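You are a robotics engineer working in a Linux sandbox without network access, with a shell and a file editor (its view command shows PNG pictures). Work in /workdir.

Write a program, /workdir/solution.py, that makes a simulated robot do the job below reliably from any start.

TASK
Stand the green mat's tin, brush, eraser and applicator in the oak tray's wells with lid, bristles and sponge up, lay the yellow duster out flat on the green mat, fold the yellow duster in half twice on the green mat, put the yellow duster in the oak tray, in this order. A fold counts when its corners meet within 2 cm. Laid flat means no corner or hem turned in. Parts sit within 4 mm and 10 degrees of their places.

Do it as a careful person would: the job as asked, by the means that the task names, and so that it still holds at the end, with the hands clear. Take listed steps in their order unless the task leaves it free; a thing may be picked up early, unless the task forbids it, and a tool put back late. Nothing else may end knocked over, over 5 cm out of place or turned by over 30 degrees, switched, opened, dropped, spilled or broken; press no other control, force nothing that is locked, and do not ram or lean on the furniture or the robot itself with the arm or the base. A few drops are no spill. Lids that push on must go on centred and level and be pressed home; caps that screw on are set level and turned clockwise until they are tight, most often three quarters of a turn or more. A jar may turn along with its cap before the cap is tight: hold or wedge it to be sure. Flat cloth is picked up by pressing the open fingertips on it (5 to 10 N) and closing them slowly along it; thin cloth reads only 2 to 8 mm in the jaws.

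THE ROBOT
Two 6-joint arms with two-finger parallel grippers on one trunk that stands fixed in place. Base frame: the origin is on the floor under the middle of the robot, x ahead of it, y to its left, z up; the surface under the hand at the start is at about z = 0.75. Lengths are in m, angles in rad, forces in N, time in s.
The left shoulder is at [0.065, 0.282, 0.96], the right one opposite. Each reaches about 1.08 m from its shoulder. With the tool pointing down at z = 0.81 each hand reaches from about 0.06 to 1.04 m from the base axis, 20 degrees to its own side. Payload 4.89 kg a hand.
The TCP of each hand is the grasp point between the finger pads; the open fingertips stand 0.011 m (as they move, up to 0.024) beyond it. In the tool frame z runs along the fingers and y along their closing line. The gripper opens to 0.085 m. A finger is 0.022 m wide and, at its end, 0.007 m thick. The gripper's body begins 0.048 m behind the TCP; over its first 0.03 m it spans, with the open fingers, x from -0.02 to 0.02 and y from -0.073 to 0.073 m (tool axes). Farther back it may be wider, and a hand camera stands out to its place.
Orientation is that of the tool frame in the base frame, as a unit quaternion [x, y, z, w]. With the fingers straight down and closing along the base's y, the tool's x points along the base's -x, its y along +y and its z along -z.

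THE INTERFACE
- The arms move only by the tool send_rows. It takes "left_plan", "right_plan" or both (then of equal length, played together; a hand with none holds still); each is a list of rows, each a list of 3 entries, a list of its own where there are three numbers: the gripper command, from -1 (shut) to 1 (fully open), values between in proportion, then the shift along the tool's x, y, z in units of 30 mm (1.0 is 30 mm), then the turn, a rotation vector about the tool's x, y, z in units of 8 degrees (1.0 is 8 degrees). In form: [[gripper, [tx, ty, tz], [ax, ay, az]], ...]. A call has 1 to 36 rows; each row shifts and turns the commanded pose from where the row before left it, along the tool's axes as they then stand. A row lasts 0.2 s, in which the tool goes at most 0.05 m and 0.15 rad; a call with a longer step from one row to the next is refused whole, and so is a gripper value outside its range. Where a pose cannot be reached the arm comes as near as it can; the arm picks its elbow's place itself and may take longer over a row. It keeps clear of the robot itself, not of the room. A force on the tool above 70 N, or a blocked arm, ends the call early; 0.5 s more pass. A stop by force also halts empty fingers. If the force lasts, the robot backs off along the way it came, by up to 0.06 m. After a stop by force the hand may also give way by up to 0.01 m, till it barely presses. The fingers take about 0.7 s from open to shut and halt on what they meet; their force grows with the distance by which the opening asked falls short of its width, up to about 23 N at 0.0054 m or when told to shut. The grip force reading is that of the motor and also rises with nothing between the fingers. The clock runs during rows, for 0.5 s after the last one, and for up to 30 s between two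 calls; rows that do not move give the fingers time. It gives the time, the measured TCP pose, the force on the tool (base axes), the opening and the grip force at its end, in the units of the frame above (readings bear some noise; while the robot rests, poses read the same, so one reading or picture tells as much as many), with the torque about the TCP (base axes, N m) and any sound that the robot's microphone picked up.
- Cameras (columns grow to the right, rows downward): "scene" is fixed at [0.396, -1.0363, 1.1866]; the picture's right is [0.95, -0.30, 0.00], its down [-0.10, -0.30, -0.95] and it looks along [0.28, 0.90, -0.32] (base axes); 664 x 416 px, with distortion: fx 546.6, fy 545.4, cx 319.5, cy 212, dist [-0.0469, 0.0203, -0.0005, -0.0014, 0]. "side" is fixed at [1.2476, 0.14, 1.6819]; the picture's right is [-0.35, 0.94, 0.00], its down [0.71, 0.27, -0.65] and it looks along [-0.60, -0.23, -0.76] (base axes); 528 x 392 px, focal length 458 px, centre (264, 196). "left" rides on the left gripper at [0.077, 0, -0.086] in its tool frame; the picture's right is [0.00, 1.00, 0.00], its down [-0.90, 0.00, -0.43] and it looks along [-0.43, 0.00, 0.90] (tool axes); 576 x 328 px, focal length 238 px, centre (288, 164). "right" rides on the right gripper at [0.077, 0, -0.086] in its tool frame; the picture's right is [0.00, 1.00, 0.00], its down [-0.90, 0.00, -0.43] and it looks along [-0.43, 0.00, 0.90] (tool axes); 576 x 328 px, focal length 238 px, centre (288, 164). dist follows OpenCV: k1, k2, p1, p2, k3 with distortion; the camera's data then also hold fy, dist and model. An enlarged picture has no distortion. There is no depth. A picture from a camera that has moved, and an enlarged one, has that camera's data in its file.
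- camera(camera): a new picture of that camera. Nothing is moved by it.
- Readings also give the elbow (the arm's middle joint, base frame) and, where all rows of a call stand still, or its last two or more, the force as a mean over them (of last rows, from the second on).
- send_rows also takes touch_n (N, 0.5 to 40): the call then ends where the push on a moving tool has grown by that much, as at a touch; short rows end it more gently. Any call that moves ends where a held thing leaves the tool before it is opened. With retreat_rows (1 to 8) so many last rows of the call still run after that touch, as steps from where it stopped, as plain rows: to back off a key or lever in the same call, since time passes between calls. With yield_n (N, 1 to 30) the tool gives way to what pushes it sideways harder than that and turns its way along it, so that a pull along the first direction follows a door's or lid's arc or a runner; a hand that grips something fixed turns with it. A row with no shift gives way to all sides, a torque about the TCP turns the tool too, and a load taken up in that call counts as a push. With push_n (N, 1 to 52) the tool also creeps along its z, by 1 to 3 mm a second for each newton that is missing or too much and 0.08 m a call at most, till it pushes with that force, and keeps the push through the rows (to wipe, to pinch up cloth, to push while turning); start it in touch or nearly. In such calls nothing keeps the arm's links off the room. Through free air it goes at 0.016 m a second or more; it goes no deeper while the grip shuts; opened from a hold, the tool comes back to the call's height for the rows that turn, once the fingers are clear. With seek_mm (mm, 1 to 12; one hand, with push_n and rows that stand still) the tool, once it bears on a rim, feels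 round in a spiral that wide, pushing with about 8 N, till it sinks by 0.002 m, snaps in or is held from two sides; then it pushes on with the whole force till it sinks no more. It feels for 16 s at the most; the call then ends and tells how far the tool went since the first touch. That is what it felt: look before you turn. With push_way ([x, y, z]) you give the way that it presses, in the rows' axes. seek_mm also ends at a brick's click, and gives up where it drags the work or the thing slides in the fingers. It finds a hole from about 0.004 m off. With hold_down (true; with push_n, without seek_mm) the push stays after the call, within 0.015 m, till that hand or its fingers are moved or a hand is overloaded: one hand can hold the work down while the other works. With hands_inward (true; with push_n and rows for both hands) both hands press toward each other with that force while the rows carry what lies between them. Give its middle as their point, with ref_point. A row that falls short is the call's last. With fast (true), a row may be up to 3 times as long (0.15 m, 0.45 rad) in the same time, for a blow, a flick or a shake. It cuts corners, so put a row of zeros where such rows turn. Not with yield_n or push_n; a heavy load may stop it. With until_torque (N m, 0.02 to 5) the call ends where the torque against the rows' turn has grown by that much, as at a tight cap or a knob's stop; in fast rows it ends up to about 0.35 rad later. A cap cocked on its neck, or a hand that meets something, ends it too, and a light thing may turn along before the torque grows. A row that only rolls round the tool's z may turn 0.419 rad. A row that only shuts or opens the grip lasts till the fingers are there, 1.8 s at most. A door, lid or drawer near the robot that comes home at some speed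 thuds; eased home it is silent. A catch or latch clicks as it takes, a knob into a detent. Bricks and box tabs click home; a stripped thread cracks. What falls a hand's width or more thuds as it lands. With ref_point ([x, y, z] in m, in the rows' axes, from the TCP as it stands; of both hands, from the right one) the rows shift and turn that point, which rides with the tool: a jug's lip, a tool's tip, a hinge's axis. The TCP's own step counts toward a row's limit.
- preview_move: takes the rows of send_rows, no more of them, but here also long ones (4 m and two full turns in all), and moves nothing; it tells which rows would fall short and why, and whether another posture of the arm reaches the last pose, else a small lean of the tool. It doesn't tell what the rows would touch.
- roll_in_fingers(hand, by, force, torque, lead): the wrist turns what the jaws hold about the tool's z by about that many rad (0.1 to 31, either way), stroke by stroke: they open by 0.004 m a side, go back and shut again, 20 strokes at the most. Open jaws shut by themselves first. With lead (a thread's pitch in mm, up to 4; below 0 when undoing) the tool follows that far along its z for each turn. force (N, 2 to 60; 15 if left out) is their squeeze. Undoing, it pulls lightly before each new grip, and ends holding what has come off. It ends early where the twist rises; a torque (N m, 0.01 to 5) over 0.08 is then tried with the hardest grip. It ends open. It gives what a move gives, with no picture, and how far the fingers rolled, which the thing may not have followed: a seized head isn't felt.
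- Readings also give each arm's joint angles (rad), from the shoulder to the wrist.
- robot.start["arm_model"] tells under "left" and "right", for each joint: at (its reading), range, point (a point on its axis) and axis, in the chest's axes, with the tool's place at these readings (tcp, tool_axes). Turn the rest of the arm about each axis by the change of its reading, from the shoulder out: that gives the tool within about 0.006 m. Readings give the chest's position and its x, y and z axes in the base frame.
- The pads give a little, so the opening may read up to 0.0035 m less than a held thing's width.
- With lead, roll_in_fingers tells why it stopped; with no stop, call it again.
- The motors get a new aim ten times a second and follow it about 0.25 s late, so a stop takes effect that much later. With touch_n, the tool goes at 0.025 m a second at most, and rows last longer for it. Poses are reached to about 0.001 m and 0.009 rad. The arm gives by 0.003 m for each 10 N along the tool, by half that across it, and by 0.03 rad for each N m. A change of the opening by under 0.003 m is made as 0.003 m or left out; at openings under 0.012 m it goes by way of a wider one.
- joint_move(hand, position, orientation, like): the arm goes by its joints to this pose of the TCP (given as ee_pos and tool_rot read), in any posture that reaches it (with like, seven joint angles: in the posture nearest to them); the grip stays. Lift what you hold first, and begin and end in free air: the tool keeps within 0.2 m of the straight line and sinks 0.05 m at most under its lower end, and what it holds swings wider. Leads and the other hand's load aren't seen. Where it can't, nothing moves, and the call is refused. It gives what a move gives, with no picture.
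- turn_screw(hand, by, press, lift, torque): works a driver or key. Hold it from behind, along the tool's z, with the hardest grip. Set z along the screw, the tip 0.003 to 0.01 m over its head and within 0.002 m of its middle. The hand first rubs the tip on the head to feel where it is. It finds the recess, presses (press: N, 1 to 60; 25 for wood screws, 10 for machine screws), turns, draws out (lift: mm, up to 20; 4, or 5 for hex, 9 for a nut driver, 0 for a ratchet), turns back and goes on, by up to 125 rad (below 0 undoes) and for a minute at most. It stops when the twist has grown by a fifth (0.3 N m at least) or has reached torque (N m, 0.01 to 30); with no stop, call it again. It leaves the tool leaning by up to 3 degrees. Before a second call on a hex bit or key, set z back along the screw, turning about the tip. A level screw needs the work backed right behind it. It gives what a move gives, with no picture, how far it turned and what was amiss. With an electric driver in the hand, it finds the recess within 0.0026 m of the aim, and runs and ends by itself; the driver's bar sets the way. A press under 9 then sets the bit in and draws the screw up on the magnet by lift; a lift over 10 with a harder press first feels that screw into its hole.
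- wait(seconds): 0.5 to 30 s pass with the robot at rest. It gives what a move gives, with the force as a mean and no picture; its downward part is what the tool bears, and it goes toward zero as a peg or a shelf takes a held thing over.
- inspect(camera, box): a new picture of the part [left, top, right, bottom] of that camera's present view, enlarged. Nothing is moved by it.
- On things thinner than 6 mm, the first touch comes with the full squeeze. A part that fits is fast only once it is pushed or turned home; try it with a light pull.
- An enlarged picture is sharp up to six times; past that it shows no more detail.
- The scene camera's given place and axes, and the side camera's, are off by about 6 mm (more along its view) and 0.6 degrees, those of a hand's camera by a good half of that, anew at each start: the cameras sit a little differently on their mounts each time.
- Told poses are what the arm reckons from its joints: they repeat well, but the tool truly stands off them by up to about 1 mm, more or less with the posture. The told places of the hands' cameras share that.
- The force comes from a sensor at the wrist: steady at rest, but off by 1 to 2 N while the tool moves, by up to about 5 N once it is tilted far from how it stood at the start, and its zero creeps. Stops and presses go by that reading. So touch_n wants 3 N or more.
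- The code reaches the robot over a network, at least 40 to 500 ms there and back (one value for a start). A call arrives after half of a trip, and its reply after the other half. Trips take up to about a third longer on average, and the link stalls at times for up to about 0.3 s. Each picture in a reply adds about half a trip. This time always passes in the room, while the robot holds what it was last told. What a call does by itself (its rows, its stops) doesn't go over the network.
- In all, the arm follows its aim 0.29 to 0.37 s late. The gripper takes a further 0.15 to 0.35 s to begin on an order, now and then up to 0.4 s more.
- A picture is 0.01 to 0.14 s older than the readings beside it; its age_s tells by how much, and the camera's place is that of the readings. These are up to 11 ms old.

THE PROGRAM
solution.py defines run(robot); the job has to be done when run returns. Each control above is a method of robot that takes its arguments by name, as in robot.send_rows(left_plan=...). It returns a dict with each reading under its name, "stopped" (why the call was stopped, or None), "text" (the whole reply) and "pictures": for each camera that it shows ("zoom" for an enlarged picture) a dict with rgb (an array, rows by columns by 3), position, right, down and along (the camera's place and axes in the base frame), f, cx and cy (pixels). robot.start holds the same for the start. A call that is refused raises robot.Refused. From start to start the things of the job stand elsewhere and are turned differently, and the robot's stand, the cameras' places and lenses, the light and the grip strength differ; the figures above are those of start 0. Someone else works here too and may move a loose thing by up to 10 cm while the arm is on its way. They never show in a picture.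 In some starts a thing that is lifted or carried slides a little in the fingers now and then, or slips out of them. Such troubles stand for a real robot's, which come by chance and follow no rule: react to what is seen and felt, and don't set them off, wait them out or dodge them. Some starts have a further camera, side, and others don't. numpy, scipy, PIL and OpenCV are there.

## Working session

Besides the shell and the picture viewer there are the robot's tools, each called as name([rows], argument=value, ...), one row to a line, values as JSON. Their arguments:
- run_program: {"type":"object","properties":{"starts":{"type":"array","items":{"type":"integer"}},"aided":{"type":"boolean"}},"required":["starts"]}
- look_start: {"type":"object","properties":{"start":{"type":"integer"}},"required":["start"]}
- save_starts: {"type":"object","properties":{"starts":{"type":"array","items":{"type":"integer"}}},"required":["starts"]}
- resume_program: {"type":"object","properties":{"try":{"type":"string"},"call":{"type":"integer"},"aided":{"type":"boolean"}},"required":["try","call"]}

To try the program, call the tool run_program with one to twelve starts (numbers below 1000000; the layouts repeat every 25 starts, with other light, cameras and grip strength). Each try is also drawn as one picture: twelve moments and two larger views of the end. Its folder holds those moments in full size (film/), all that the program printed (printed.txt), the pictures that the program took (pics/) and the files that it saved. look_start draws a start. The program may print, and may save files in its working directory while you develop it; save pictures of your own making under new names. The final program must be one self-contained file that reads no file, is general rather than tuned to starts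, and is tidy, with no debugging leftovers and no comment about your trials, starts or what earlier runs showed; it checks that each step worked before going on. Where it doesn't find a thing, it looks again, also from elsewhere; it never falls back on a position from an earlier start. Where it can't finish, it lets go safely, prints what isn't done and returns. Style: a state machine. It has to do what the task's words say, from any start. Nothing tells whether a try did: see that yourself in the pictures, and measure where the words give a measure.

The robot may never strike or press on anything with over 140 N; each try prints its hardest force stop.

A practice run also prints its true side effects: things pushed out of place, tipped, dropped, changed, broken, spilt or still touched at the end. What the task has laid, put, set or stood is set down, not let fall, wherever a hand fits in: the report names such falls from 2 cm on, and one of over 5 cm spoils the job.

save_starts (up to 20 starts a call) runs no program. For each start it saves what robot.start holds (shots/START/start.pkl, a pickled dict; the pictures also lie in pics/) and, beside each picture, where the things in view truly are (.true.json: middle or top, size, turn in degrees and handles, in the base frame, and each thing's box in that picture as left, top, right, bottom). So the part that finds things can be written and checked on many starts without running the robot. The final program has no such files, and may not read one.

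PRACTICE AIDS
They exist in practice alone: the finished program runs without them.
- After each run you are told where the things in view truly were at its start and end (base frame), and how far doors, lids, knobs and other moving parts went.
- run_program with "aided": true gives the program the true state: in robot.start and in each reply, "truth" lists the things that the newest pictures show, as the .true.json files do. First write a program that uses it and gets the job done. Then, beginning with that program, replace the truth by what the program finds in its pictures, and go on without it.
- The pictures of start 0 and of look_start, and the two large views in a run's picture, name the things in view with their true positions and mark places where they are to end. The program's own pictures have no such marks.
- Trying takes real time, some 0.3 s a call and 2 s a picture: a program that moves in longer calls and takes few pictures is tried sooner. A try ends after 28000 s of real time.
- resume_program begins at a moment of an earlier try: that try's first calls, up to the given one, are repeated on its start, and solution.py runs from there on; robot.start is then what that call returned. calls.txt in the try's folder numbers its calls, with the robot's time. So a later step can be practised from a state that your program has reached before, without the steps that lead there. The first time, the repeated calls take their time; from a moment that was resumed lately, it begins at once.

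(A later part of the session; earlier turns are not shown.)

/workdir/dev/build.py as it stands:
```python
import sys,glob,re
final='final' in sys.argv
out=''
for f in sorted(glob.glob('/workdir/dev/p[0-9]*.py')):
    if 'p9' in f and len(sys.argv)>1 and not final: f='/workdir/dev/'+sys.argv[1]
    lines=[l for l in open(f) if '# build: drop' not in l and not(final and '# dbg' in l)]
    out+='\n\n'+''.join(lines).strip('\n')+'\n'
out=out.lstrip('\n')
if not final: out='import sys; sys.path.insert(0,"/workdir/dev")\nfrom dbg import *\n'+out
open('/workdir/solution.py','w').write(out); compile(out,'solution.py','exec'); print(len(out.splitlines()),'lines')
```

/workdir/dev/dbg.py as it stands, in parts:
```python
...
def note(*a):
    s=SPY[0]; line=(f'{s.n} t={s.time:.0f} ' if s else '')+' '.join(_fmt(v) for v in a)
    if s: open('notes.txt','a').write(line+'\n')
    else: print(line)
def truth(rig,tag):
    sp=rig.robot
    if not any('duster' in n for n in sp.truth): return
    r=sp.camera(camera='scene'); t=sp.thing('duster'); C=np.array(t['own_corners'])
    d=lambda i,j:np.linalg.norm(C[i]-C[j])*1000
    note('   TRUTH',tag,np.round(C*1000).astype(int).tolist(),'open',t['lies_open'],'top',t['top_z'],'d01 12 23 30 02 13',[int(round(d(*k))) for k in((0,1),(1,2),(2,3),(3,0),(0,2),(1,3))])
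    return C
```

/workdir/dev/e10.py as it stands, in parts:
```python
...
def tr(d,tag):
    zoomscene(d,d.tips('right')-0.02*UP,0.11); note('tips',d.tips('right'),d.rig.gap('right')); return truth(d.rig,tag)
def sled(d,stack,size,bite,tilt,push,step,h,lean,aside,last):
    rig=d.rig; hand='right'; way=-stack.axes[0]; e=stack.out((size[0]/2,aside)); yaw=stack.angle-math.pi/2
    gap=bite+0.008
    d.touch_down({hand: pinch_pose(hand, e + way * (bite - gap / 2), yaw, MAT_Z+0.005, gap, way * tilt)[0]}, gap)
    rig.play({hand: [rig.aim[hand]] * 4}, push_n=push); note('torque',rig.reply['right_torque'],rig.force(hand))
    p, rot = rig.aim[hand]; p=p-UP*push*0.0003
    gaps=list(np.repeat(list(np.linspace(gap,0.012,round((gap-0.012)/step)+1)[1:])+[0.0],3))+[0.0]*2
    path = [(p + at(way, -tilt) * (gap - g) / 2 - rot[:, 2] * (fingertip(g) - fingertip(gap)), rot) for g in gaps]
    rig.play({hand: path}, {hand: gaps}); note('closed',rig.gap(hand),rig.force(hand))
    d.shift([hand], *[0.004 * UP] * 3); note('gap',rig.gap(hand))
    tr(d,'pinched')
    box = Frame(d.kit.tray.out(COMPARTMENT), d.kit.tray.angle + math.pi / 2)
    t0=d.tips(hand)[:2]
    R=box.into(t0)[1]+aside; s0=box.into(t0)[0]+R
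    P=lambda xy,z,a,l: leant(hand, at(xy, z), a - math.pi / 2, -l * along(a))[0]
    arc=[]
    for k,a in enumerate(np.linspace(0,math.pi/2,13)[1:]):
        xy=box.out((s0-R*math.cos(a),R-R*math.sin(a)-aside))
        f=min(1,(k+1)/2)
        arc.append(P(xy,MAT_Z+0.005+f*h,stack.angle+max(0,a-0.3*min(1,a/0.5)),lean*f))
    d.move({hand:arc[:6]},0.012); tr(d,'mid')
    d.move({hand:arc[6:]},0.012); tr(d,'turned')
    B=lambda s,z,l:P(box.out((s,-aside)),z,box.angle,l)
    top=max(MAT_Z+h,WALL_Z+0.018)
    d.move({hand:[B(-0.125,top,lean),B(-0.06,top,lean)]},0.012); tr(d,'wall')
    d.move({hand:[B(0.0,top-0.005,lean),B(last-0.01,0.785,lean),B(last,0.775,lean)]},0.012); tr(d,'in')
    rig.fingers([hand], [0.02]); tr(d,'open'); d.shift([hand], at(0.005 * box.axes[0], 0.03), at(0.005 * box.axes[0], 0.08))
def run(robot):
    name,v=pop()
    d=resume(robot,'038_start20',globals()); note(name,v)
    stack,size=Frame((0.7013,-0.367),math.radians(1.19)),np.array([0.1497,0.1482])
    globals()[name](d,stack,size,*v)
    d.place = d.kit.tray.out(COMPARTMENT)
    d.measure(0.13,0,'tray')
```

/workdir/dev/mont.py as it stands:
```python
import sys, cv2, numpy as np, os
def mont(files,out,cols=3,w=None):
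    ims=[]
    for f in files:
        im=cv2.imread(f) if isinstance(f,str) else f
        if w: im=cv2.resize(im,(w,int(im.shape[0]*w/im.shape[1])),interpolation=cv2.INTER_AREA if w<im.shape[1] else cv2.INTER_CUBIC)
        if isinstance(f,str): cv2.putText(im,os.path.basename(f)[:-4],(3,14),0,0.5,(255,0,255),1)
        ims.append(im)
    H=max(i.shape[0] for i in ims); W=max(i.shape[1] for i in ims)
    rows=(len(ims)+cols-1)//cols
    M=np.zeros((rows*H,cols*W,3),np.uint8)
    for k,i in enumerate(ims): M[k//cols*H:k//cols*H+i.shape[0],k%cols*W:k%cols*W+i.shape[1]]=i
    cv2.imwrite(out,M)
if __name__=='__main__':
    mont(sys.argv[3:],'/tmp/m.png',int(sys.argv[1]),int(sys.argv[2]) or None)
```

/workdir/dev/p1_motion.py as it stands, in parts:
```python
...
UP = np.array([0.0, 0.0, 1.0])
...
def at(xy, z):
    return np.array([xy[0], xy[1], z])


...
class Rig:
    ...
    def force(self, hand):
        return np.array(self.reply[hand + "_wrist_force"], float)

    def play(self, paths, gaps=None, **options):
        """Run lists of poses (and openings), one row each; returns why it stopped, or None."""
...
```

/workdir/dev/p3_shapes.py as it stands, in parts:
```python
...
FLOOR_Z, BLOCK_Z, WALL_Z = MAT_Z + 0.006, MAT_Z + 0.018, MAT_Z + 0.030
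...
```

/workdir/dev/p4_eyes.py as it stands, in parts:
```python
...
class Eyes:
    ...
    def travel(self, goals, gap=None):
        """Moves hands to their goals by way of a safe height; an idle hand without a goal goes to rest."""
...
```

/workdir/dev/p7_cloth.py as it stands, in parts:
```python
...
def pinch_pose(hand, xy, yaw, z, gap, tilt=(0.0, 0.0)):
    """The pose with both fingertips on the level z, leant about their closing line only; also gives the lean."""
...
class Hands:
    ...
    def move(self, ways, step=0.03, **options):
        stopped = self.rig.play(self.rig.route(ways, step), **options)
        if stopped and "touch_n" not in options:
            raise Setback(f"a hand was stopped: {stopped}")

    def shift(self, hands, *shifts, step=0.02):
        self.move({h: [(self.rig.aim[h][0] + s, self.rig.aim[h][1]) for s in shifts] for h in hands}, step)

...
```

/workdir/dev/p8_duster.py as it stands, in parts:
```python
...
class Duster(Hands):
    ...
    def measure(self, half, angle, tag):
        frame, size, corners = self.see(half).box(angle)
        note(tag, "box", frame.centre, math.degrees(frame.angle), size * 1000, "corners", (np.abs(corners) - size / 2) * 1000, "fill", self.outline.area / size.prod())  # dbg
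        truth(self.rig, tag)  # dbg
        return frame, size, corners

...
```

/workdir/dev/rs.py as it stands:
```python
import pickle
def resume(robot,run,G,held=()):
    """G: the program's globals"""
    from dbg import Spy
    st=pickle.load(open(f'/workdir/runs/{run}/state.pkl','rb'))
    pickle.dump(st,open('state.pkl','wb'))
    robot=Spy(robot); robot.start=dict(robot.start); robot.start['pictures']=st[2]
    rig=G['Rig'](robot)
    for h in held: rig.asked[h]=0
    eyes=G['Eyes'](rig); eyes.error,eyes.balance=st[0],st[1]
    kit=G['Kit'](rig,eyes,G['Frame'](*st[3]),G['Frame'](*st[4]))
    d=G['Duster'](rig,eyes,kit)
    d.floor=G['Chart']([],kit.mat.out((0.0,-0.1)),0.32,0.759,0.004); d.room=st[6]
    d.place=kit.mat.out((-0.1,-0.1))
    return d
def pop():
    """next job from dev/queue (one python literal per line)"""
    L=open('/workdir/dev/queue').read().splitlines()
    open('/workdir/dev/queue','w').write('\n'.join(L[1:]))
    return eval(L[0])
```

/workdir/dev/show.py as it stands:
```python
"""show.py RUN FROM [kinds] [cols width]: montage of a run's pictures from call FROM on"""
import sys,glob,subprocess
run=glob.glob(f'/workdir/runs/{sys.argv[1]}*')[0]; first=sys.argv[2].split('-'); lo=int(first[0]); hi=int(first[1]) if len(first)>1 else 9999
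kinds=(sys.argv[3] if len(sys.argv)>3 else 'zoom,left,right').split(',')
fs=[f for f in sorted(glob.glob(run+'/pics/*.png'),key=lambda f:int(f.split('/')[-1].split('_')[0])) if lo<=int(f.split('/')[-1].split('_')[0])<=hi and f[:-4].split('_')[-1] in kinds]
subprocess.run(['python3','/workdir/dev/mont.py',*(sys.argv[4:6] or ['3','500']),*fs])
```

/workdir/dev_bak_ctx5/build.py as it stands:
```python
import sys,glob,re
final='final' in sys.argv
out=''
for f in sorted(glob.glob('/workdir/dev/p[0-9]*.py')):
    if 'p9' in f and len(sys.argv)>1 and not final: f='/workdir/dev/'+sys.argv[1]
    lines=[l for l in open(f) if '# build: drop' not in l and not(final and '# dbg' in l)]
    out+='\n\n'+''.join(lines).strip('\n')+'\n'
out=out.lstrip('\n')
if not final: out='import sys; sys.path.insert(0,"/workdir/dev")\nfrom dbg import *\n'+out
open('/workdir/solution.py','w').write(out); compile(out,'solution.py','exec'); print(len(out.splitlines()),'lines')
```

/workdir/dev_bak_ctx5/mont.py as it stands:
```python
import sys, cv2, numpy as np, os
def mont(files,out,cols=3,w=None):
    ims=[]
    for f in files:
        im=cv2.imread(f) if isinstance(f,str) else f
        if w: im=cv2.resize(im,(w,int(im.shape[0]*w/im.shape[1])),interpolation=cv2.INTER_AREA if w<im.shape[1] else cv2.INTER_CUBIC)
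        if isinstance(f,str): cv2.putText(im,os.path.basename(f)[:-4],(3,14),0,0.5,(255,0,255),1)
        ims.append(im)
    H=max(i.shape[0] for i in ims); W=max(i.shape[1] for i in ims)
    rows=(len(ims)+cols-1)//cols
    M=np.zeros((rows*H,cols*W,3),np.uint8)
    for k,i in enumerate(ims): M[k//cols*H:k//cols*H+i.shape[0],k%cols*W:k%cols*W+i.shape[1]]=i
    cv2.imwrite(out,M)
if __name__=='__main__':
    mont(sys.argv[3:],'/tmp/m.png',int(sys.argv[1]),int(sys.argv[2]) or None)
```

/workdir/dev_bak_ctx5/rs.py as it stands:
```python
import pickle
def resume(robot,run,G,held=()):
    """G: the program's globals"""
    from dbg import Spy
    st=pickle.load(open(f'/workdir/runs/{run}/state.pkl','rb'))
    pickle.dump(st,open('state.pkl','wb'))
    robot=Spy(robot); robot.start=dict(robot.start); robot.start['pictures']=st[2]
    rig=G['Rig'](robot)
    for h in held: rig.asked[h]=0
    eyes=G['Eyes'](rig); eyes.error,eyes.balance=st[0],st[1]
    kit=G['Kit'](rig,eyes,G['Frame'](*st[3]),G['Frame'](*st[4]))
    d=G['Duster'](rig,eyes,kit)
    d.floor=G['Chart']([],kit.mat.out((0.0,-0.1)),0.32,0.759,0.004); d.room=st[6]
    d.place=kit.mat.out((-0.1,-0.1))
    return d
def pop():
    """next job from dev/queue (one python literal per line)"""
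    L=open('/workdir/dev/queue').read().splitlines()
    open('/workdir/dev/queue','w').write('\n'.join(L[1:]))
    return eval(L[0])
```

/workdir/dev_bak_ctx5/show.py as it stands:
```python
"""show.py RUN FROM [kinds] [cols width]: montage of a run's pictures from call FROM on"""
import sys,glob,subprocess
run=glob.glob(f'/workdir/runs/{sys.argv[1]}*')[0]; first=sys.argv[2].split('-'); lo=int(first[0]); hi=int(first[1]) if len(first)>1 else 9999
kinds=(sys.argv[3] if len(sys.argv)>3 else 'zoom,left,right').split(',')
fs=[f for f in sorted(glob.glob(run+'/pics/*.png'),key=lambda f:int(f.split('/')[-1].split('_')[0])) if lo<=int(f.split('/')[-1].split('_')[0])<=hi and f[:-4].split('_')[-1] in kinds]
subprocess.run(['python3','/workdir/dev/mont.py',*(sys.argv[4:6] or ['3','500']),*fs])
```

resume_program(try="055_start20", call=182, aided=true)

```text
start 20: the program ran to its end; ended at 411 s after 28 calls; force stops 0; side effects: none; picture: runs/058_start20/film.png
truly, at the start (base frame, m): red dubbin tin middle [0.654, 0.109, 0.773], turned -142.0 degrees; goat-hair buffing brush middle [0.611, -0.043, 0.779], turned -93.0 degrees; sponge-tipped applicator middle [0.642, -0.142, 0.794], turned -90.0 degrees; suede eraser middle [0.589, -0.167, 0.781], turned -71.0 degrees; yellow duster middle [0.697, 0.272, 0.767], its own corners [[0.594, 0.292, 0.767], [0.609, 0.218, 0.76], [0.791, 0.275, 0.751], [0.755, 0.376, 0.759]], 28% lying open; green mat top [0.8, -0.36, 0.759], turned 180.0 degrees; oak tray top [0.908, -0.025, 0.765], turned 180.0 degrees; green mat middle [0.8, -0.24, 0.754], turned -90.0 degrees; steel applicator holder middle [0.642, -0.142, 0.766], turned -90.0 degrees; canvas white lid middle [0.9, 0.26, 0.764], turned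 -105.0 degrees; canvas white tin middle [0.9, 0.26, 0.758], turned -105.0 degrees; oak valet tray middle [0.862, -0.025, 0.774], turned -90.0 degrees; black polish dauber middle [0.912, 0.38, 0.764], turned 10.0 degrees; black polish lid middle [0.91, 0.16, 0.764], turned -80.0 degrees; black polish tin middle [0.91, 0.16, 0.758], turned -80.0 degrees; white-bristled dauber middle [0.913, 0.44, 0.764], turned 5.0 degrees
truly, at the end (base frame, m): red dubbin tin middle [0.654, 0.109, 0.773], turned -142.0 degrees; goat-hair buffing brush middle [0.611, -0.043, 0.779], turned -93.0 degrees; sponge-tipped applicator middle [0.642, -0.142, 0.794], turned -90.0 degrees; suede eraser middle [0.584, -0.152, 0.781], turned -81.0 degrees; yellow duster middle [0.91, -0.034, 0.768], its own corners [[0.978, -0.103, 0.771], [0.983, -0.104, 0.767], [0.983, -0.102, 0.766], [0.981, -0.085, 0.775]], 25% lying open; green mat top [0.8, -0.36, 0.759], turned 180.0 degrees; oak tray top [0.908, -0.025, 0.765], turned 180.0 degrees; oak valet tray middle [0.862, -0.025, 0.774], turned -90.0 degrees; green mat middle [0.8, -0.24, 0.754], turned -90.0 degrees; black polish lid middle [0.91, 0.16, 0.764], turned -80.0 degrees; steel applicator holder middle [0.642, -0.142, 0.766], turned -90.0 degrees; brown polish lid middle [1.0, 0.22, 0.764], turned -60.0 degrees; brown polish tin middle [1.0, 0.22, 0.758], turned -60.0 degrees; canvas white lid middle [0.9, 0.26, 0.764], turned -105.0 degrees; canvas white tin middle [0.9, 0.26, 0.758], turned -105.0 degrees
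```

```bash
cd /workdir && cat runs/058_start20/notes.txt && python3 dev/show.py 058 183 zoom 3 520
```

```text
0 t=370 sled [0.038 0.02 6 0.004 0.025 0 0 0.05]
4 t=378 torque [0.02 0.12 -0.01] [-0.3 -0.3 6.6]
5 t=385 closed 0.0077 [5.4 -0.7 8.8]
6 t=386 gap 0.0053
7 t=386 tips [0.7402 -0.3663 0.7612] 0.0053
8 t=386    TRUTH pinched [[622 -437 762] [626 -442 761] [632 -442 759] [634 -438 767]] open 0.24 top 0.786 d01 12 23 30 02 13 [6 6 9 13 12 11]
10 t=390 tips [0.8579 -0.3169 0.7865] 0.0024
11 t=390    TRUTH mid [[775 -433 764] [777 -437 760] [780 -436 760] [792 -425 768]] open 0.24 top 0.807 d01 12 23 30 02 13 [6 3 18 19 7 21]
13 t=394 tips [0.9067 -0.1986 0.7862] 0.0024
14 t=394    TRUTH turned [[924 -340 764] [928 -341 760] [930 -339 760] [932 -323 767]] open 0.24 top 0.808 d01 12 23 30 02 13 [6 3 18 19 7 20]
16 t=398 tips [0.9066 -0.08486 0.8043] 0.0024
17 t=398    TRUTH wall [[969 -209 762] [974 -209 760] [975 -206 760] [973 -192 768]] open 0.23 top 0.824 d01 12 23 30 02 13 [5 3 16 18 7 19]
19 t=401 tips [0.9068 0.02474 0.7732] 0.0024
20 t=401    TRUTH in [[978 -102 770] [983 -103 767] [983 -102 766] [980 -83 775]] open 0.25 top 0.792 d01 12 23 30 02 13 [6 1 21 20 6 22]
22 t=403 tips [0.9068 0.02459 0.7718] 0.0196
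23 t=403    TRUTH open [[978 -103 771] [983 -104 767] [983 -102 766] [981 -85 775]] open 0.25 top 0.787 d01 12 23 30 02 13 [6 2 19 19 7 21]
27 t=410 tray box [0.9073 -0.035] 1.801 [152.1 147.6] corners [[-0.7156 -2.749] [-3.159 -1.522] [-3.674 3.834] [-2.796 1.656]] fill 1.003
28 t=410    TRUTH tray [[978 -103 771] [983 -104 767] [983 -102 766] [981 -85 775]] open 0.25 top 0.788 d01 12 23 30 02 13 [6 2 19 19 7 21]
```

View /tmp/m.png

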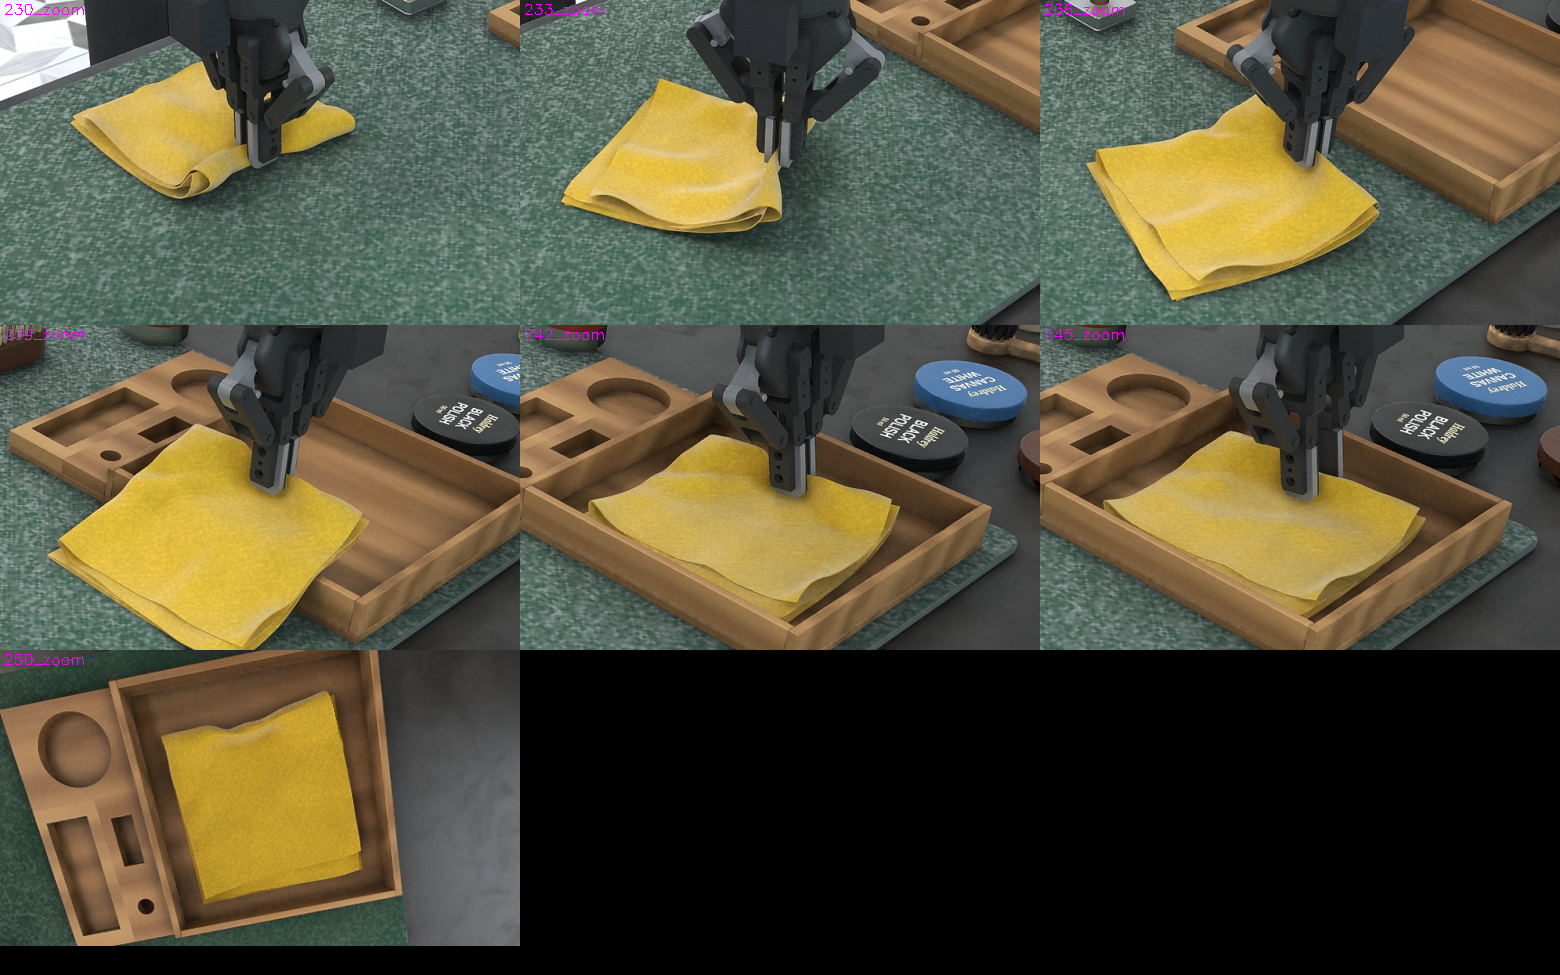

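```bash
cd /workdir/dev
cat > queue <<'E'
'sled',(0.038,0.02,6,0.004,0.025,0.45,0.0,0.055)
'sled',(0.038,0.02,6,0.004,0.008,0.0,0.0,0.055)
'sled',(0.028,0.02,6,0.004,0.012,0.0,0.0,0.06)
E
```

```text
(no output)
```

resume_program(try="055_start20", call=182, aided=true)

```text
start 20: the program ran to its end; ended at 411 s after 28 calls; force stops 0; side effects: none; picture: runs/059_start20/film.png
truly, at the start (base frame, m): red dubbin tin middle [0.654, 0.109, 0.773], turned -142.0 degrees; goat-hair buffing brush middle [0.611, -0.043, 0.779], turned -93.0 degrees; sponge-tipped applicator middle [0.642, -0.142, 0.794], turned -90.0 degrees; suede eraser middle [0.589, -0.167, 0.781], turned -71.0 degrees; yellow duster middle [0.697, 0.272, 0.767], its own corners [[0.594, 0.292, 0.767], [0.609, 0.218, 0.76], [0.791, 0.275, 0.751], [0.755, 0.376, 0.759]], 28% lying open; green mat top [0.8, -0.36, 0.759], turned 180.0 degrees; oak tray top [0.908, -0.025, 0.765], turned 180.0 degrees; green mat middle [0.8, -0.24, 0.754], turned -90.0 degrees; steel applicator holder middle [0.642, -0.142, 0.766], turned -90.0 degrees; canvas white lid middle [0.9, 0.26, 0.764], turned -105.0 degrees; canvas white tin middle [0.9, 0.26, 0.758], turned -105.0 degrees; oak valet tray middle [0.862, -0.025, 0.774], turned -90.0 degrees; black polish dauber middle [0.912, 0.38, 0.764], turned 10.0 degrees; black polish lid middle [0.91, 0.16, 0.764], turned -80.0 degrees; black polish tin middle [0.91, 0.16, 0.758], turned -80.0 degrees; white-bristled dauber middle [0.913, 0.44, 0.764], turned 5.0 degrees
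truly, at the end (base frame, m): red dubbin tin middle [0.654, 0.109, 0.773], turned -142.0 degrees; goat-hair buffing brush middle [0.611, -0.043, 0.779], turned -93.0 degrees; sponge-tipped applicator middle [0.642, -0.142, 0.794], turned -90.0 degrees; suede eraser middle [0.584, -0.152, 0.781], turned -81.0 degrees; yellow duster middle [0.915, -0.027, 0.769], its own corners [[0.988, -0.091, 0.771], [0.994, -0.092, 0.766], [0.993, -0.091, 0.766], [0.99, -0.072, 0.775]], 26% lying open; green mat top [0.8, -0.36, 0.759], turned 180.0 degrees; oak tray top [0.908, -0.025, 0.765], turned 180.0 degrees; oak valet tray middle [0.862, -0.025, 0.774], turned -90.0 degrees; green mat middle [0.8, -0.24, 0.754], turned -90.0 degrees; black polish lid middle [0.91, 0.16, 0.764], turned -80.0 degrees; steel applicator holder middle [0.642, -0.142, 0.766], turned -90.0 degrees; brown polish lid middle [1.0, 0.22, 0.764], turned -60.0 degrees; brown polish tin middle [1.0, 0.22, 0.758], turned -60.0 degrees; canvas white lid middle [0.9, 0.26, 0.764], turned -105.0 degrees; canvas white tin middle [0.9, 0.26, 0.758], turned -105.0 degrees
```

resume_program(try="055_start20", call=182, aided=true)

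```text
start 20: the program ran to its end; ended at 411 s after 28 calls; force stops 0; side effects: none; picture: runs/060_start20/film.png
truly, at the start (base frame, m): red dubbin tin middle [0.654, 0.109, 0.773], turned -142.0 degrees; goat-hair buffing brush middle [0.611, -0.043, 0.779], turned -93.0 degrees; sponge-tipped applicator middle [0.642, -0.142, 0.794], turned -90.0 degrees; suede eraser middle [0.589, -0.167, 0.781], turned -71.0 degrees; yellow duster middle [0.697, 0.272, 0.767], its own corners [[0.594, 0.292, 0.767], [0.609, 0.218, 0.76], [0.791, 0.275, 0.751], [0.755, 0.376, 0.759]], 28% lying open; green mat top [0.8, -0.36, 0.759], turned 180.0 degrees; oak tray top [0.908, -0.025, 0.765], turned 180.0 degrees; green mat middle [0.8, -0.24, 0.754], turned -90.0 degrees; steel applicator holder middle [0.642, -0.142, 0.766], turned -90.0 degrees; canvas white lid middle [0.9, 0.26, 0.764], turned -105.0 degrees; canvas white tin middle [0.9, 0.26, 0.758], turned -105.0 degrees; oak valet tray middle [0.862, -0.025, 0.774], turned -90.0 degrees; black polish dauber middle [0.912, 0.38, 0.764], turned 10.0 degrees; black polish lid middle [0.91, 0.16, 0.764], turned -80.0 degrees; black polish tin middle [0.91, 0.16, 0.758], turned -80.0 degrees; white-bristled dauber middle [0.913, 0.44, 0.764], turned 5.0 degrees
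truly, at the end (base frame, m): red dubbin tin middle [0.654, 0.109, 0.773], turned -142.0 degrees; goat-hair buffing brush middle [0.611, -0.043, 0.779], turned -93.0 degrees; sponge-tipped applicator middle [0.642, -0.142, 0.794], turned -90.0 degrees; suede eraser middle [0.584, -0.152, 0.781], turned -81.0 degrees; yellow duster middle [0.912, -0.028, 0.768], its own corners [[0.981, -0.096, 0.771], [0.986, -0.097, 0.766], [0.987, -0.095, 0.766], [0.983, -0.077, 0.775]], 26% lying open; green mat top [0.8, -0.36, 0.759], turned 180.0 degrees; oak tray top [0.908, -0.025, 0.765], turned 180.0 degrees; oak valet tray middle [0.862, -0.025, 0.774], turned -90.0 degrees; green mat middle [0.8, -0.24, 0.754], turned -90.0 degrees; black polish lid middle [0.91, 0.16, 0.764], turned -80.0 degrees; steel applicator holder middle [0.642, -0.142, 0.766], turned -90.0 degrees; brown polish lid middle [1.0, 0.22, 0.764], turned -60.0 degrees; brown polish tin middle [1.0, 0.22, 0.758], turned -60.0 degrees; canvas white lid middle [0.9, 0.26, 0.764], turned -105.0 degrees; canvas white tin middle [0.9, 0.26, 0.758], turned -105.0 degrees
```

resume_program(try="055_start20", call=182, aided=true)

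```text
start 20: the program ran to its end; ended at 411 s after 28 calls; force stops 0; side effects: none; picture: runs/061_start20/film.png
truly, at the start (base frame, m): red dubbin tin middle [0.654, 0.109, 0.773], turned -142.0 degrees; goat-hair buffing brush middle [0.611, -0.043, 0.779], turned -93.0 degrees; sponge-tipped applicator middle [0.642, -0.142, 0.794], turned -90.0 degrees; suede eraser middle [0.589, -0.167, 0.781], turned -71.0 degrees; yellow duster middle [0.697, 0.272, 0.767], its own corners [[0.594, 0.292, 0.767], [0.609, 0.218, 0.76], [0.791, 0.275, 0.751], [0.755, 0.376, 0.759]], 28% lying open; green mat top [0.8, -0.36, 0.759], turned 180.0 degrees; oak tray top [0.908, -0.025, 0.765], turned 180.0 degrees; green mat middle [0.8, -0.24, 0.754], turned -90.0 degrees; steel applicator holder middle [0.642, -0.142, 0.766], turned -90.0 degrees; canvas white lid middle [0.9, 0.26, 0.764], turned -105.0 degrees; canvas white tin middle [0.9, 0.26, 0.758], turned -105.0 degrees; oak valet tray middle [0.862, -0.025, 0.774], turned -90.0 degrees; black polish dauber middle [0.912, 0.38, 0.764], turned 10.0 degrees; black polish lid middle [0.91, 0.16, 0.764], turned -80.0 degrees; black polish tin middle [0.91, 0.16, 0.758], turned -80.0 degrees; white-bristled dauber middle [0.913, 0.44, 0.764], turned 5.0 degrees
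truly, at the end (base frame, m): red dubbin tin middle [0.654, 0.109, 0.773], turned -142.0 degrees; goat-hair buffing brush middle [0.611, -0.043, 0.779], turned -93.0 degrees; sponge-tipped applicator middle [0.642, -0.142, 0.794], turned -90.0 degrees; suede eraser middle [0.584, -0.152, 0.781], turned -81.0 degrees; yellow duster middle [0.908, -0.022, 0.769], its own corners [[0.969, -0.099, 0.771], [0.975, -0.099, 0.766], [0.974, -0.1, 0.766], [0.976, -0.075, 0.773]], 26% lying open; green mat top [0.8, -0.36, 0.759], turned 180.0 degrees; oak tray top [0.908, -0.025, 0.765], turned 180.0 degrees; oak valet tray middle [0.862, -0.025, 0.774], turned -90.0 degrees; green mat middle [0.8, -0.24, 0.754], turned -90.0 degrees; black polish lid middle [0.91, 0.16, 0.764], turned -80.0 degrees; steel applicator holder middle [0.642, -0.142, 0.766], turned -90.0 degrees; brown polish lid middle [1.0, 0.22, 0.764], turned -60.0 degrees; brown polish tin middle [1.0, 0.22, 0.758], turned -60.0 degrees; canvas white lid middle [0.9, 0.26, 0.764], turned -105.0 degrees; canvas white tin middle [0.9, 0.26, 0.758], turned -105.0 degrees
```

```bash
cd /workdir && for r in 059 060 061; do cut -c1-170 runs/${r}_start20/notes.txt; done
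```

```text
0 t=370 sled [0.038 0.02 6 0.004 0.025 0.45 0 0.055]
4 t=378 torque [-0.13 0.06 -0.02] [-1.5 0.7 7.2]
5 t=385 closed 0.0077 [5.7 0.4 8.4]
6 t=386 gap 0.0055
7 t=386 tips [0.7405 -0.3662 0.7614] 0.0055
8 t=386    TRUTH pinched [[623 -438 762] [627 -443 761] [633 -442 759] [635 -440 767]] open 0.24 top 0.787 d01 12 23 30 02 13 [6 6 8 13 11 10]
10 t=390 tips [0.8577 -0.3175 0.787] 0.0024
11 t=390    TRUTH mid [[772 -432 764] [774 -437 760] [776 -436 760] [791 -425 767]] open 0.24 top 0.804 d01 12 23 30 02 13 [7 2 20 20 7 22]
13 t=394 tips [0.9063 -0.1991 0.7872] 0.0024
14 t=394    TRUTH turned [[929 -340 764] [934 -342 761] [934 -340 760] [938 -321 767]] open 0.24 top 0.804 d01 12 23 30 02 13 [6 2 21 21 6 22]
16 t=398 tips [0.9064 -0.08526 0.8052] 0.0024
17 t=398    TRUTH wall [[978 -205 762] [983 -205 761] [983 -203 760] [980 -186 767]] open 0.24 top 0.824 d01 12 23 30 02 13 [5 2 19 20 6 20]
19 t=401 tips [0.9067 0.02956 0.7743] 0.0024
20 t=401    TRUTH in [[988 -90 771] [994 -91 766] [993 -90 766] [989 -70 775]] open 0.25 top 0.797 d01 12 23 30 02 13 [8 1 22 20 7 23]
22 t=403 tips [0.9068 0.03006 0.7734] 0.0196
23 t=403    TRUTH open [[988 -91 771] [994 -92 766] [993 -91 766] [990 -72 775]] open 0.25 top 0.788 d01 12 23 30 02 13 [8 1 21 20 7 22]
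27 t=410 tray box [0.9125 -0.02828] 7.14 [151.5 151.4] corners [[0.7479 -2.896] [-3.089 -2.041] [-3.829 3.374] [-6.246 -2.036]] fill 0.9982
28 t=410    TRUTH tray [[988 -91 771] [994 -92 766] [993 -91 766] [990 -72 775]] open 0.26 top 0.787 d01 12 23 30 02 13 [8 1 21 20 7 22]
0 t=370 sled [0.038 0.02 6 0.004 0.008 0 0 0.055]
4 t=378 torque [0.07 0.01 -0.02] [-1 -0.6 5.6]
5 t=385 closed 0.0073 [5.5 0.2 8.9]
6 t=386 gap 0.0053
7 t=386 tips [0.7401 -0.3665 0.7615] 0.0053
8 t=386    TRUTH pinched [[622 -437 762] [626 -442 761] [632 -442 759] [633 -438 767]] open 0.24 top 0.785 d01 12 23 30 02 13 [6 6 9 12 12 10]
10 t=390 tips [0.8579 -0.3177 0.7707] 0.0029
11 t=390    TRUTH mid [[770 -435 764] [772 -439 760] [774 -439 760] [788 -427 767]] open 0.24 top 0.791 d01 12 23 30 02 13 [6 2 20 20 7 21]
13 t=394 tips [0.9069 -0.199 0.7716] 0.0024
14 t=394    TRUTH turned [[924 -344 764] [929 -346 760] [930 -344 760] [932 -326 767]] open 0.24 top 0.793 d01 12 23 30 02 13 [7 2 19 20 7 21]
16 t=397 tips [0.9071 -0.08602 0.8068] 0.0024
17 t=397    TRUTH wall [[971 -209 763] [976 -209 760] [976 -207 760] [974 -191 767]] open 0.22 top 0.827 d01 12 23 30 02 13 [6 2 18 19 6 19]
19 t=401 tips [0.9075 0.02947 0.7754] 0.0024
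20 t=401    TRUTH in [[981 -96 771] [986 -96 766] [987 -95 766] [983 -77 775]] open 0.24 top 0.796 d01 12 23 30 02 13 [7 1 21 20 8 21]
22 t=403 tips [0.9075 0.02935 0.7756] 0.0196
23 t=403    TRUTH open [[981 -96 771] [986 -97 766] [987 -95 766] [983 -77 775]] open 0.26 top 0.788 d01 12 23 30 02 13 [7 2 21 20 8 22]
27 t=410 tray box [0.9093 -0.02887] 3.286 [151.5 148.7] corners [[-0.6804 -2.568] [-2.289 -1.966] [-2.334 2.551] [-3.868 0.1349]] fill 1.002
28 t=410    TRUTH tray [[981 -96 771] [986 -97 766] [987 -95 766] [983 -77 775]] open 0.26 top 0.787 d01 12 23 30 02 13 [7 2 21 20 8 22]
0 t=370 sled [0.028 0.02 6 0.004 0.012 0 0 0.06]
4 t=378 torque [-0.07 0.01 -0.01] [-0.9 0.4 6.4]
5 t=384 closed 0.0108 [5.6 -0.8 9.5]
6 t=386 gap 0.0108
7 t=386 tips [0.7503 -0.3657 0.7609] 0.0108
8 t=386    TRUTH pinched [[629 -437 763] [634 -442 760] [633 -441 759] [638 -438 768]] open 0.24 top 0.781 d01 12 23 30 02 13 [8 2 11 10 7 10]
10 t=389 tips [0.8606 -0.3205 0.7733] 0.0103
11 t=389    TRUTH mid [[759 -430 764] [762 -434 760] [761 -434 760] [776 -424 768]] open 0.25 top 0.789 d01 12 23 30 02 13 [6 1 20 18 6 19]
13 t=393 tips [0.9075 -0.2091 0.7745] 0.0029
14 t=393    TRUTH turned [[907 -353 765] [912 -355 760] [911 -356 760] [916 -334 767]] open 0.24 top 0.793 d01 12 23 30 02 13 [7 1 24 21 7 22]
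16 t=397 tips [0.9079 -0.08522 0.806] 0.0029
17 t=397    TRUTH wall [[959 -210 762] [965 -210 760] [964 -211 760] [962 -190 766]] open 0.23 top 0.824 d01 12 23 30 02 13 [6 1 22 21 5 21]
19 t=401 tips [0.9088 0.03425 0.7747] 0.0029
20 t=401    TRUTH in [[969 -99 771] [975 -99 766] [974 -99 766] [976 -74 773]] open 0.24 top 0.795 d01 12 23 30 02 13 [8 1 26 26 7 26]
22 t=403 tips [0.9088 0.0341 0.7744] 0.02
23 t=403    TRUTH open [[969 -99 771] [975 -99 766] [974 -100 766] [976 -75 773]] open 0.26 top 0.791 d01 12 23 30 02 13 [8 1 26 25 7 25]
27 t=410 tray box [0.905 -0.02216] -1.625 [152.6 154.4] corners [[0.8242 -2.229] [-4.691 -1.797] [-3.774 3.96] [-4.402 -5.703]] fill 0.9982
28 t=410    TRUTH tray [[969 -99 771] [975 -99 766] [974 -100 766] [976 -75 773]] open 0.26 top 0.787 d01 12 23 30 02 13 [8 1 26 25 7 25]
```

```bash
cd /workdir && cut -c1-190 runs/055_start20/notes.txt; ls runs/055_start20/pics | tail -30 | tr '\n' ' '
```

```text
3 t=317 flag [0.6456 -0.3516 0.9202] [0.6146 -0.346 0.791]
5 t=317    TRUTH flag [[620 -326 792] [880 -392 766] [888 -390 766] [613 -355 796]] open 0.3 top 0.931 d01 12 23 30 02 13 [270 8 279 30 277 271]
7 t=322 clamp [0.643 -0.3464 0.7972] 0.002
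9 t=322    TRUTH clamp [[608 -346 793] [878 -393 766] [886 -390 766] [614 -347 796]] open 0.28 top 0.931 d01 12 23 30 02 13 [275 9 277 7 283 270]
13 t=331    TRUTH hang [[482 -439 1084] [509 -429 803] [526 -429 800] [485 -437 1082]] open 0.07 top 1.089 d01 12 23 30 02 13 [282 17 285 4 288 280]
21 t=343 resting [0.6365 -0.4346] [0.6287 -0.2969] [16.23 -69.3] [7.537 68.26] 0.1378
22 t=343    TRUTH hover [[685 -439 864] [635 -441 761] [634 -441 760] [687 -437 863]] open 0.26 top 0.869 d01 12 23 30 02 13 [115 1 116 3 116 115]
24 t=346 down [0.6454 -0.3094 0.7775] [0.6674 -0.4252 0.7772]
25 t=346    TRUTH down [[647 -435 798] [635 -440 761] [634 -441 760] [649 -432 797]] open 0.26 top 0.803 d01 12 23 30 02 13 [39 2 41 4 41 39]
30 t=356 stack box [0.7013 -0.3669] 1.136 [149.5 148.1] corners [[-2.671 -5.079] [-2.035 -0.7877] [-1.375 0.5562] [-0.5794 -2.908]] fill 1
31 t=356    TRUTH stack [[631 -436 764] [635 -442 760] [634 -441 760] [640 -436 770]] open 0.27 top 0.779 d01 12 23 30 02 13 [8 1 13 11 7 13]
39 t=369 patted box [0.7013 -0.367] 1.192 [149.7 148.2] corners [[-1.673 -5.192] [-2.152 -0.4638] [-1.209 0.6394] [-1.761 -2.321]] fill 1.001
40 t=369    TRUTH patted [[630 -437 763] [635 -442 760] [634 -441 760] [639 -438 768]] open 0.26 top 0.779 d01 12 23 30 02 13 [8 1 10 10 6 10]
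47 t=383 edge right 0.0024 [0.7365 -0.367 0.7871]
48 t=383    TRUTH pinched [[620 -439 762] [624 -444 761] [629 -444 760] [638 -437 766]] open 0.24 top 0.79 d01 12 23 30 02 13 [6 5 13 19 10 16]
53 t=391    TRUTH hanging [[959 -161 783] [954 -146 779] [950 -141 778] [967 -166 815]] open 0.08 top 0.944 d01 12 23 30 02 13 [16 6 48 33 22 43]
57 t=398    TRUTH in [[990 -104 769] [993 -100 766] [940 -112 766] [991 -66 771]] open 0.25 top 0.802 d01 12 23 30 02 13 [6 54 69 38 51 34]
64 t=407 tray box [0.9125 -0.0388] 9.192 [150.2 157.7] corners [[2.336 -2.658] [-7.354 1.095] [-3.499 -7.306] [-5.136 -4.713]] fill 0.9931
65 t=407    TRUTH tray [[990 -104 769] [993 -100 766] [940 -112 766] [993 -65 770]] open 0.26 top 0.798 d01 12 23 30 02 13 [6 54 71 39 51 35]
217_zoom.json 217_zoom.png 218_scene.json 218_scene.png 219_zoom.json 219_zoom.png 226_scene.json 226_scene.png 227_zoom.json 227_zoom.png 228_right.json 228_right.png 231_scene.json 231_scene.png 232_zoom.json 232_zoom.png 233_right.json 233_right.png 235_scene.json 235_scene.png 236_zoom.json 236_zoom.png 237_right.json 237_right.png 242_zoom.json 242_zoom.png 243_scene.json 243_scene.png 244_zoom.json 244_zoom.png 
```

```bash
cd /workdir/dev
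python3 - <<'E'
import re
s=open('e10.py').read()
s=s.replace('''def run(robot):
    name,v=pop()''','''def stroke(d,frame,size,back,side,push,length):
    rig=d.rig; hand='right'
    xy=frame.out((size[0]/2-side,-size[1]/2+back)); way=-frame.axes[1]
    d.eyes.travel({hand:pinch_pose(hand,xy,0.0,FLOOR_Z+0.035,0.0)[0]},0.0)
    d.move({hand:[pinch_pose(hand,xy,0.0,FLOOR_Z+0.004,0.0)[0]]},0.008)
    rig.play({hand:[rig.aim[hand]]*4},push_n=push); note('pressed',rig.force(hand)); tr(d,'pressed')
    p,rot=rig.aim[hand]
    for k in range(1,3):
        p,rot=rig.aim[hand]
        rig.play({hand:[(p+at(way*length/2*j/4,0),rot) for j in (1,2,3,4,4)]},push_n=push); note('stroked',rig.force(hand)); tr(d,'stroked')
    d.shift([hand],0.04*UP)
    d.measure(0.13,0,'after')
def run(robot):
    name,v,w=pop()''').replace("    d.measure(0.13,0,'tray')\n","    frame,size,_=d.measure(0.13,0,'tray')\n    stroke(d,frame,size,*w)\n")
s=s.replace("tr(d,'mid')","truth(rig,'mid')").replace("tr(d,'turned')","pass").replace("tr(d,'wall')","pass").replace("tr(d,'open');","")
open('e10.py','w').write(s)
E
python3 build.py e10.py; cat > queue <<'E'
'sled',(0.038,0.02,6,0.004,0.015,0.0,0.0,0.06),(0.04,0.02,3,0.02)
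'sled',(0.048,0.02,6,0.004,0.015,0.0,0.0,0.05),(0.04,0.02,2,0.02)
E
```

```text
1473 lines
```

resume_program(try="055_start20", call=182, aided=true)

```text
start 20: the program ran to its end; ended at 430 s after 38 calls; force stops 0; side effects: none; picture: runs/062_start20/film.png
truly, at the start (base frame, m): red dubbin tin middle [0.654, 0.109, 0.773], turned -142.0 degrees; goat-hair buffing brush middle [0.611, -0.043, 0.779], turned -93.0 degrees; sponge-tipped applicator middle [0.642, -0.142, 0.794], turned -90.0 degrees; suede eraser middle [0.589, -0.167, 0.781], turned -71.0 degrees; yellow duster middle [0.697, 0.272, 0.767], its own corners [[0.594, 0.292, 0.767], [0.609, 0.218, 0.76], [0.791, 0.275, 0.751], [0.755, 0.376, 0.759]], 28% lying open; green mat top [0.8, -0.36, 0.759], turned 180.0 degrees; oak tray top [0.908, -0.025, 0.765], turned 180.0 degrees; green mat middle [0.8, -0.24, 0.754], turned -90.0 degrees; steel applicator holder middle [0.642, -0.142, 0.766], turned -90.0 degrees; canvas white lid middle [0.9, 0.26, 0.764], turned -105.0 degrees; canvas white tin middle [0.9, 0.26, 0.758], turned -105.0 degrees; oak valet tray middle [0.862, -0.025, 0.774], turned -90.0 degrees; black polish dauber middle [0.912, 0.38, 0.764], turned 10.0 degrees; black polish lid middle [0.91, 0.16, 0.764], turned -80.0 degrees; black polish tin middle [0.91, 0.16, 0.758], turned -80.0 degrees; white-bristled dauber middle [0.913, 0.44, 0.764], turned 5.0 degrees
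truly, at the end (base frame, m): red dubbin tin middle [0.654, 0.109, 0.773], turned -142.0 degrees; goat-hair buffing brush middle [0.611, -0.043, 0.779], turned -93.0 degrees; sponge-tipped applicator middle [0.642, -0.142, 0.794], turned -90.0 degrees; suede eraser middle [0.584, -0.152, 0.781], turned -81.0 degrees; yellow duster middle [0.916, -0.034, 0.768], its own corners [[0.974, -0.113, 0.77], [0.978, -0.114, 0.767], [0.979, -0.113, 0.766], [0.98, -0.095, 0.774]], 26% lying open; green mat top [0.8, -0.36, 0.759], turned 180.0 degrees; oak tray top [0.908, -0.025, 0.765], turned 180.0 degrees; oak valet tray middle [0.862, -0.025, 0.774], turned -90.0 degrees; green mat middle [0.8, -0.24, 0.754], turned -90.0 degrees; black polish lid middle [0.91, 0.16, 0.764], turned -80.0 degrees; steel applicator holder middle [0.642, -0.142, 0.766], turned -90.0 degrees; brown polish lid middle [1.0, 0.22, 0.764], turned -60.0 degrees; brown polish tin middle [1.0, 0.22, 0.758], turned -60.0 degrees; canvas white lid middle [0.9, 0.26, 0.764], turned -105.0 degrees; canvas white tin middle [0.9, 0.26, 0.758], turned -105.0 degrees
```

resume_program(try="055_start20", call=182, aided=true)

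```text
start 20: the program ran to its end; ended at 433 s after 39 calls; force stops 0; side effects: none; picture: runs/063_start20/film.png
truly, at the start (base frame, m): red dubbin tin middle [0.654, 0.109, 0.773], turned -142.0 degrees; goat-hair buffing brush middle [0.611, -0.043, 0.779], turned -93.0 degrees; sponge-tipped applicator middle [0.642, -0.142, 0.794], turned -90.0 degrees; suede eraser middle [0.589, -0.167, 0.781], turned -71.0 degrees; yellow duster middle [0.697, 0.272, 0.767], its own corners [[0.594, 0.292, 0.767], [0.609, 0.218, 0.76], [0.791, 0.275, 0.751], [0.755, 0.376, 0.759]], 28% lying open; green mat top [0.8, -0.36, 0.759], turned 180.0 degrees; oak tray top [0.908, -0.025, 0.765], turned 180.0 degrees; green mat middle [0.8, -0.24, 0.754], turned -90.0 degrees; steel applicator holder middle [0.642, -0.142, 0.766], turned -90.0 degrees; canvas white lid middle [0.9, 0.26, 0.764], turned -105.0 degrees; canvas white tin middle [0.9, 0.26, 0.758], turned -105.0 degrees; oak valet tray middle [0.862, -0.025, 0.774], turned -90.0 degrees; black polish dauber middle [0.912, 0.38, 0.764], turned 10.0 degrees; black polish lid middle [0.91, 0.16, 0.764], turned -80.0 degrees; black polish tin middle [0.91, 0.16, 0.758], turned -80.0 degrees; white-bristled dauber middle [0.913, 0.44, 0.764], turned 5.0 degrees
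truly, at the end (base frame, m): red dubbin tin middle [0.654, 0.109, 0.773], turned -142.0 degrees; goat-hair buffing brush middle [0.611, -0.043, 0.779], turned -93.0 degrees; sponge-tipped applicator middle [0.642, -0.142, 0.794], turned -90.0 degrees; suede eraser middle [0.584, -0.152, 0.781], turned -81.0 degrees; yellow duster middle [0.917, -0.041, 0.769], its own corners [[0.974, -0.122, 0.77], [0.98, -0.122, 0.767], [0.98, -0.121, 0.766], [0.986, -0.091, 0.772]], 27% lying open; green mat top [0.8, -0.36, 0.759], turned 180.0 degrees; oak tray top [0.908, -0.025, 0.765], turned 180.0 degrees; oak valet tray middle [0.862, -0.025, 0.774], turned -90.0 degrees; green mat middle [0.8, -0.24, 0.754], turned -90.0 degrees; black polish lid middle [0.91, 0.16, 0.764], turned -80.0 degrees; steel applicator holder middle [0.642, -0.142, 0.766], turned -90.0 degrees; brown polish lid middle [1.0, 0.22, 0.764], turned -60.0 degrees; brown polish tin middle [1.0, 0.22, 0.758], turned -60.0 degrees; canvas white lid middle [0.9, 0.26, 0.764], turned -105.0 degrees; canvas white tin middle [0.9, 0.26, 0.758], turned -105.0 degrees
```

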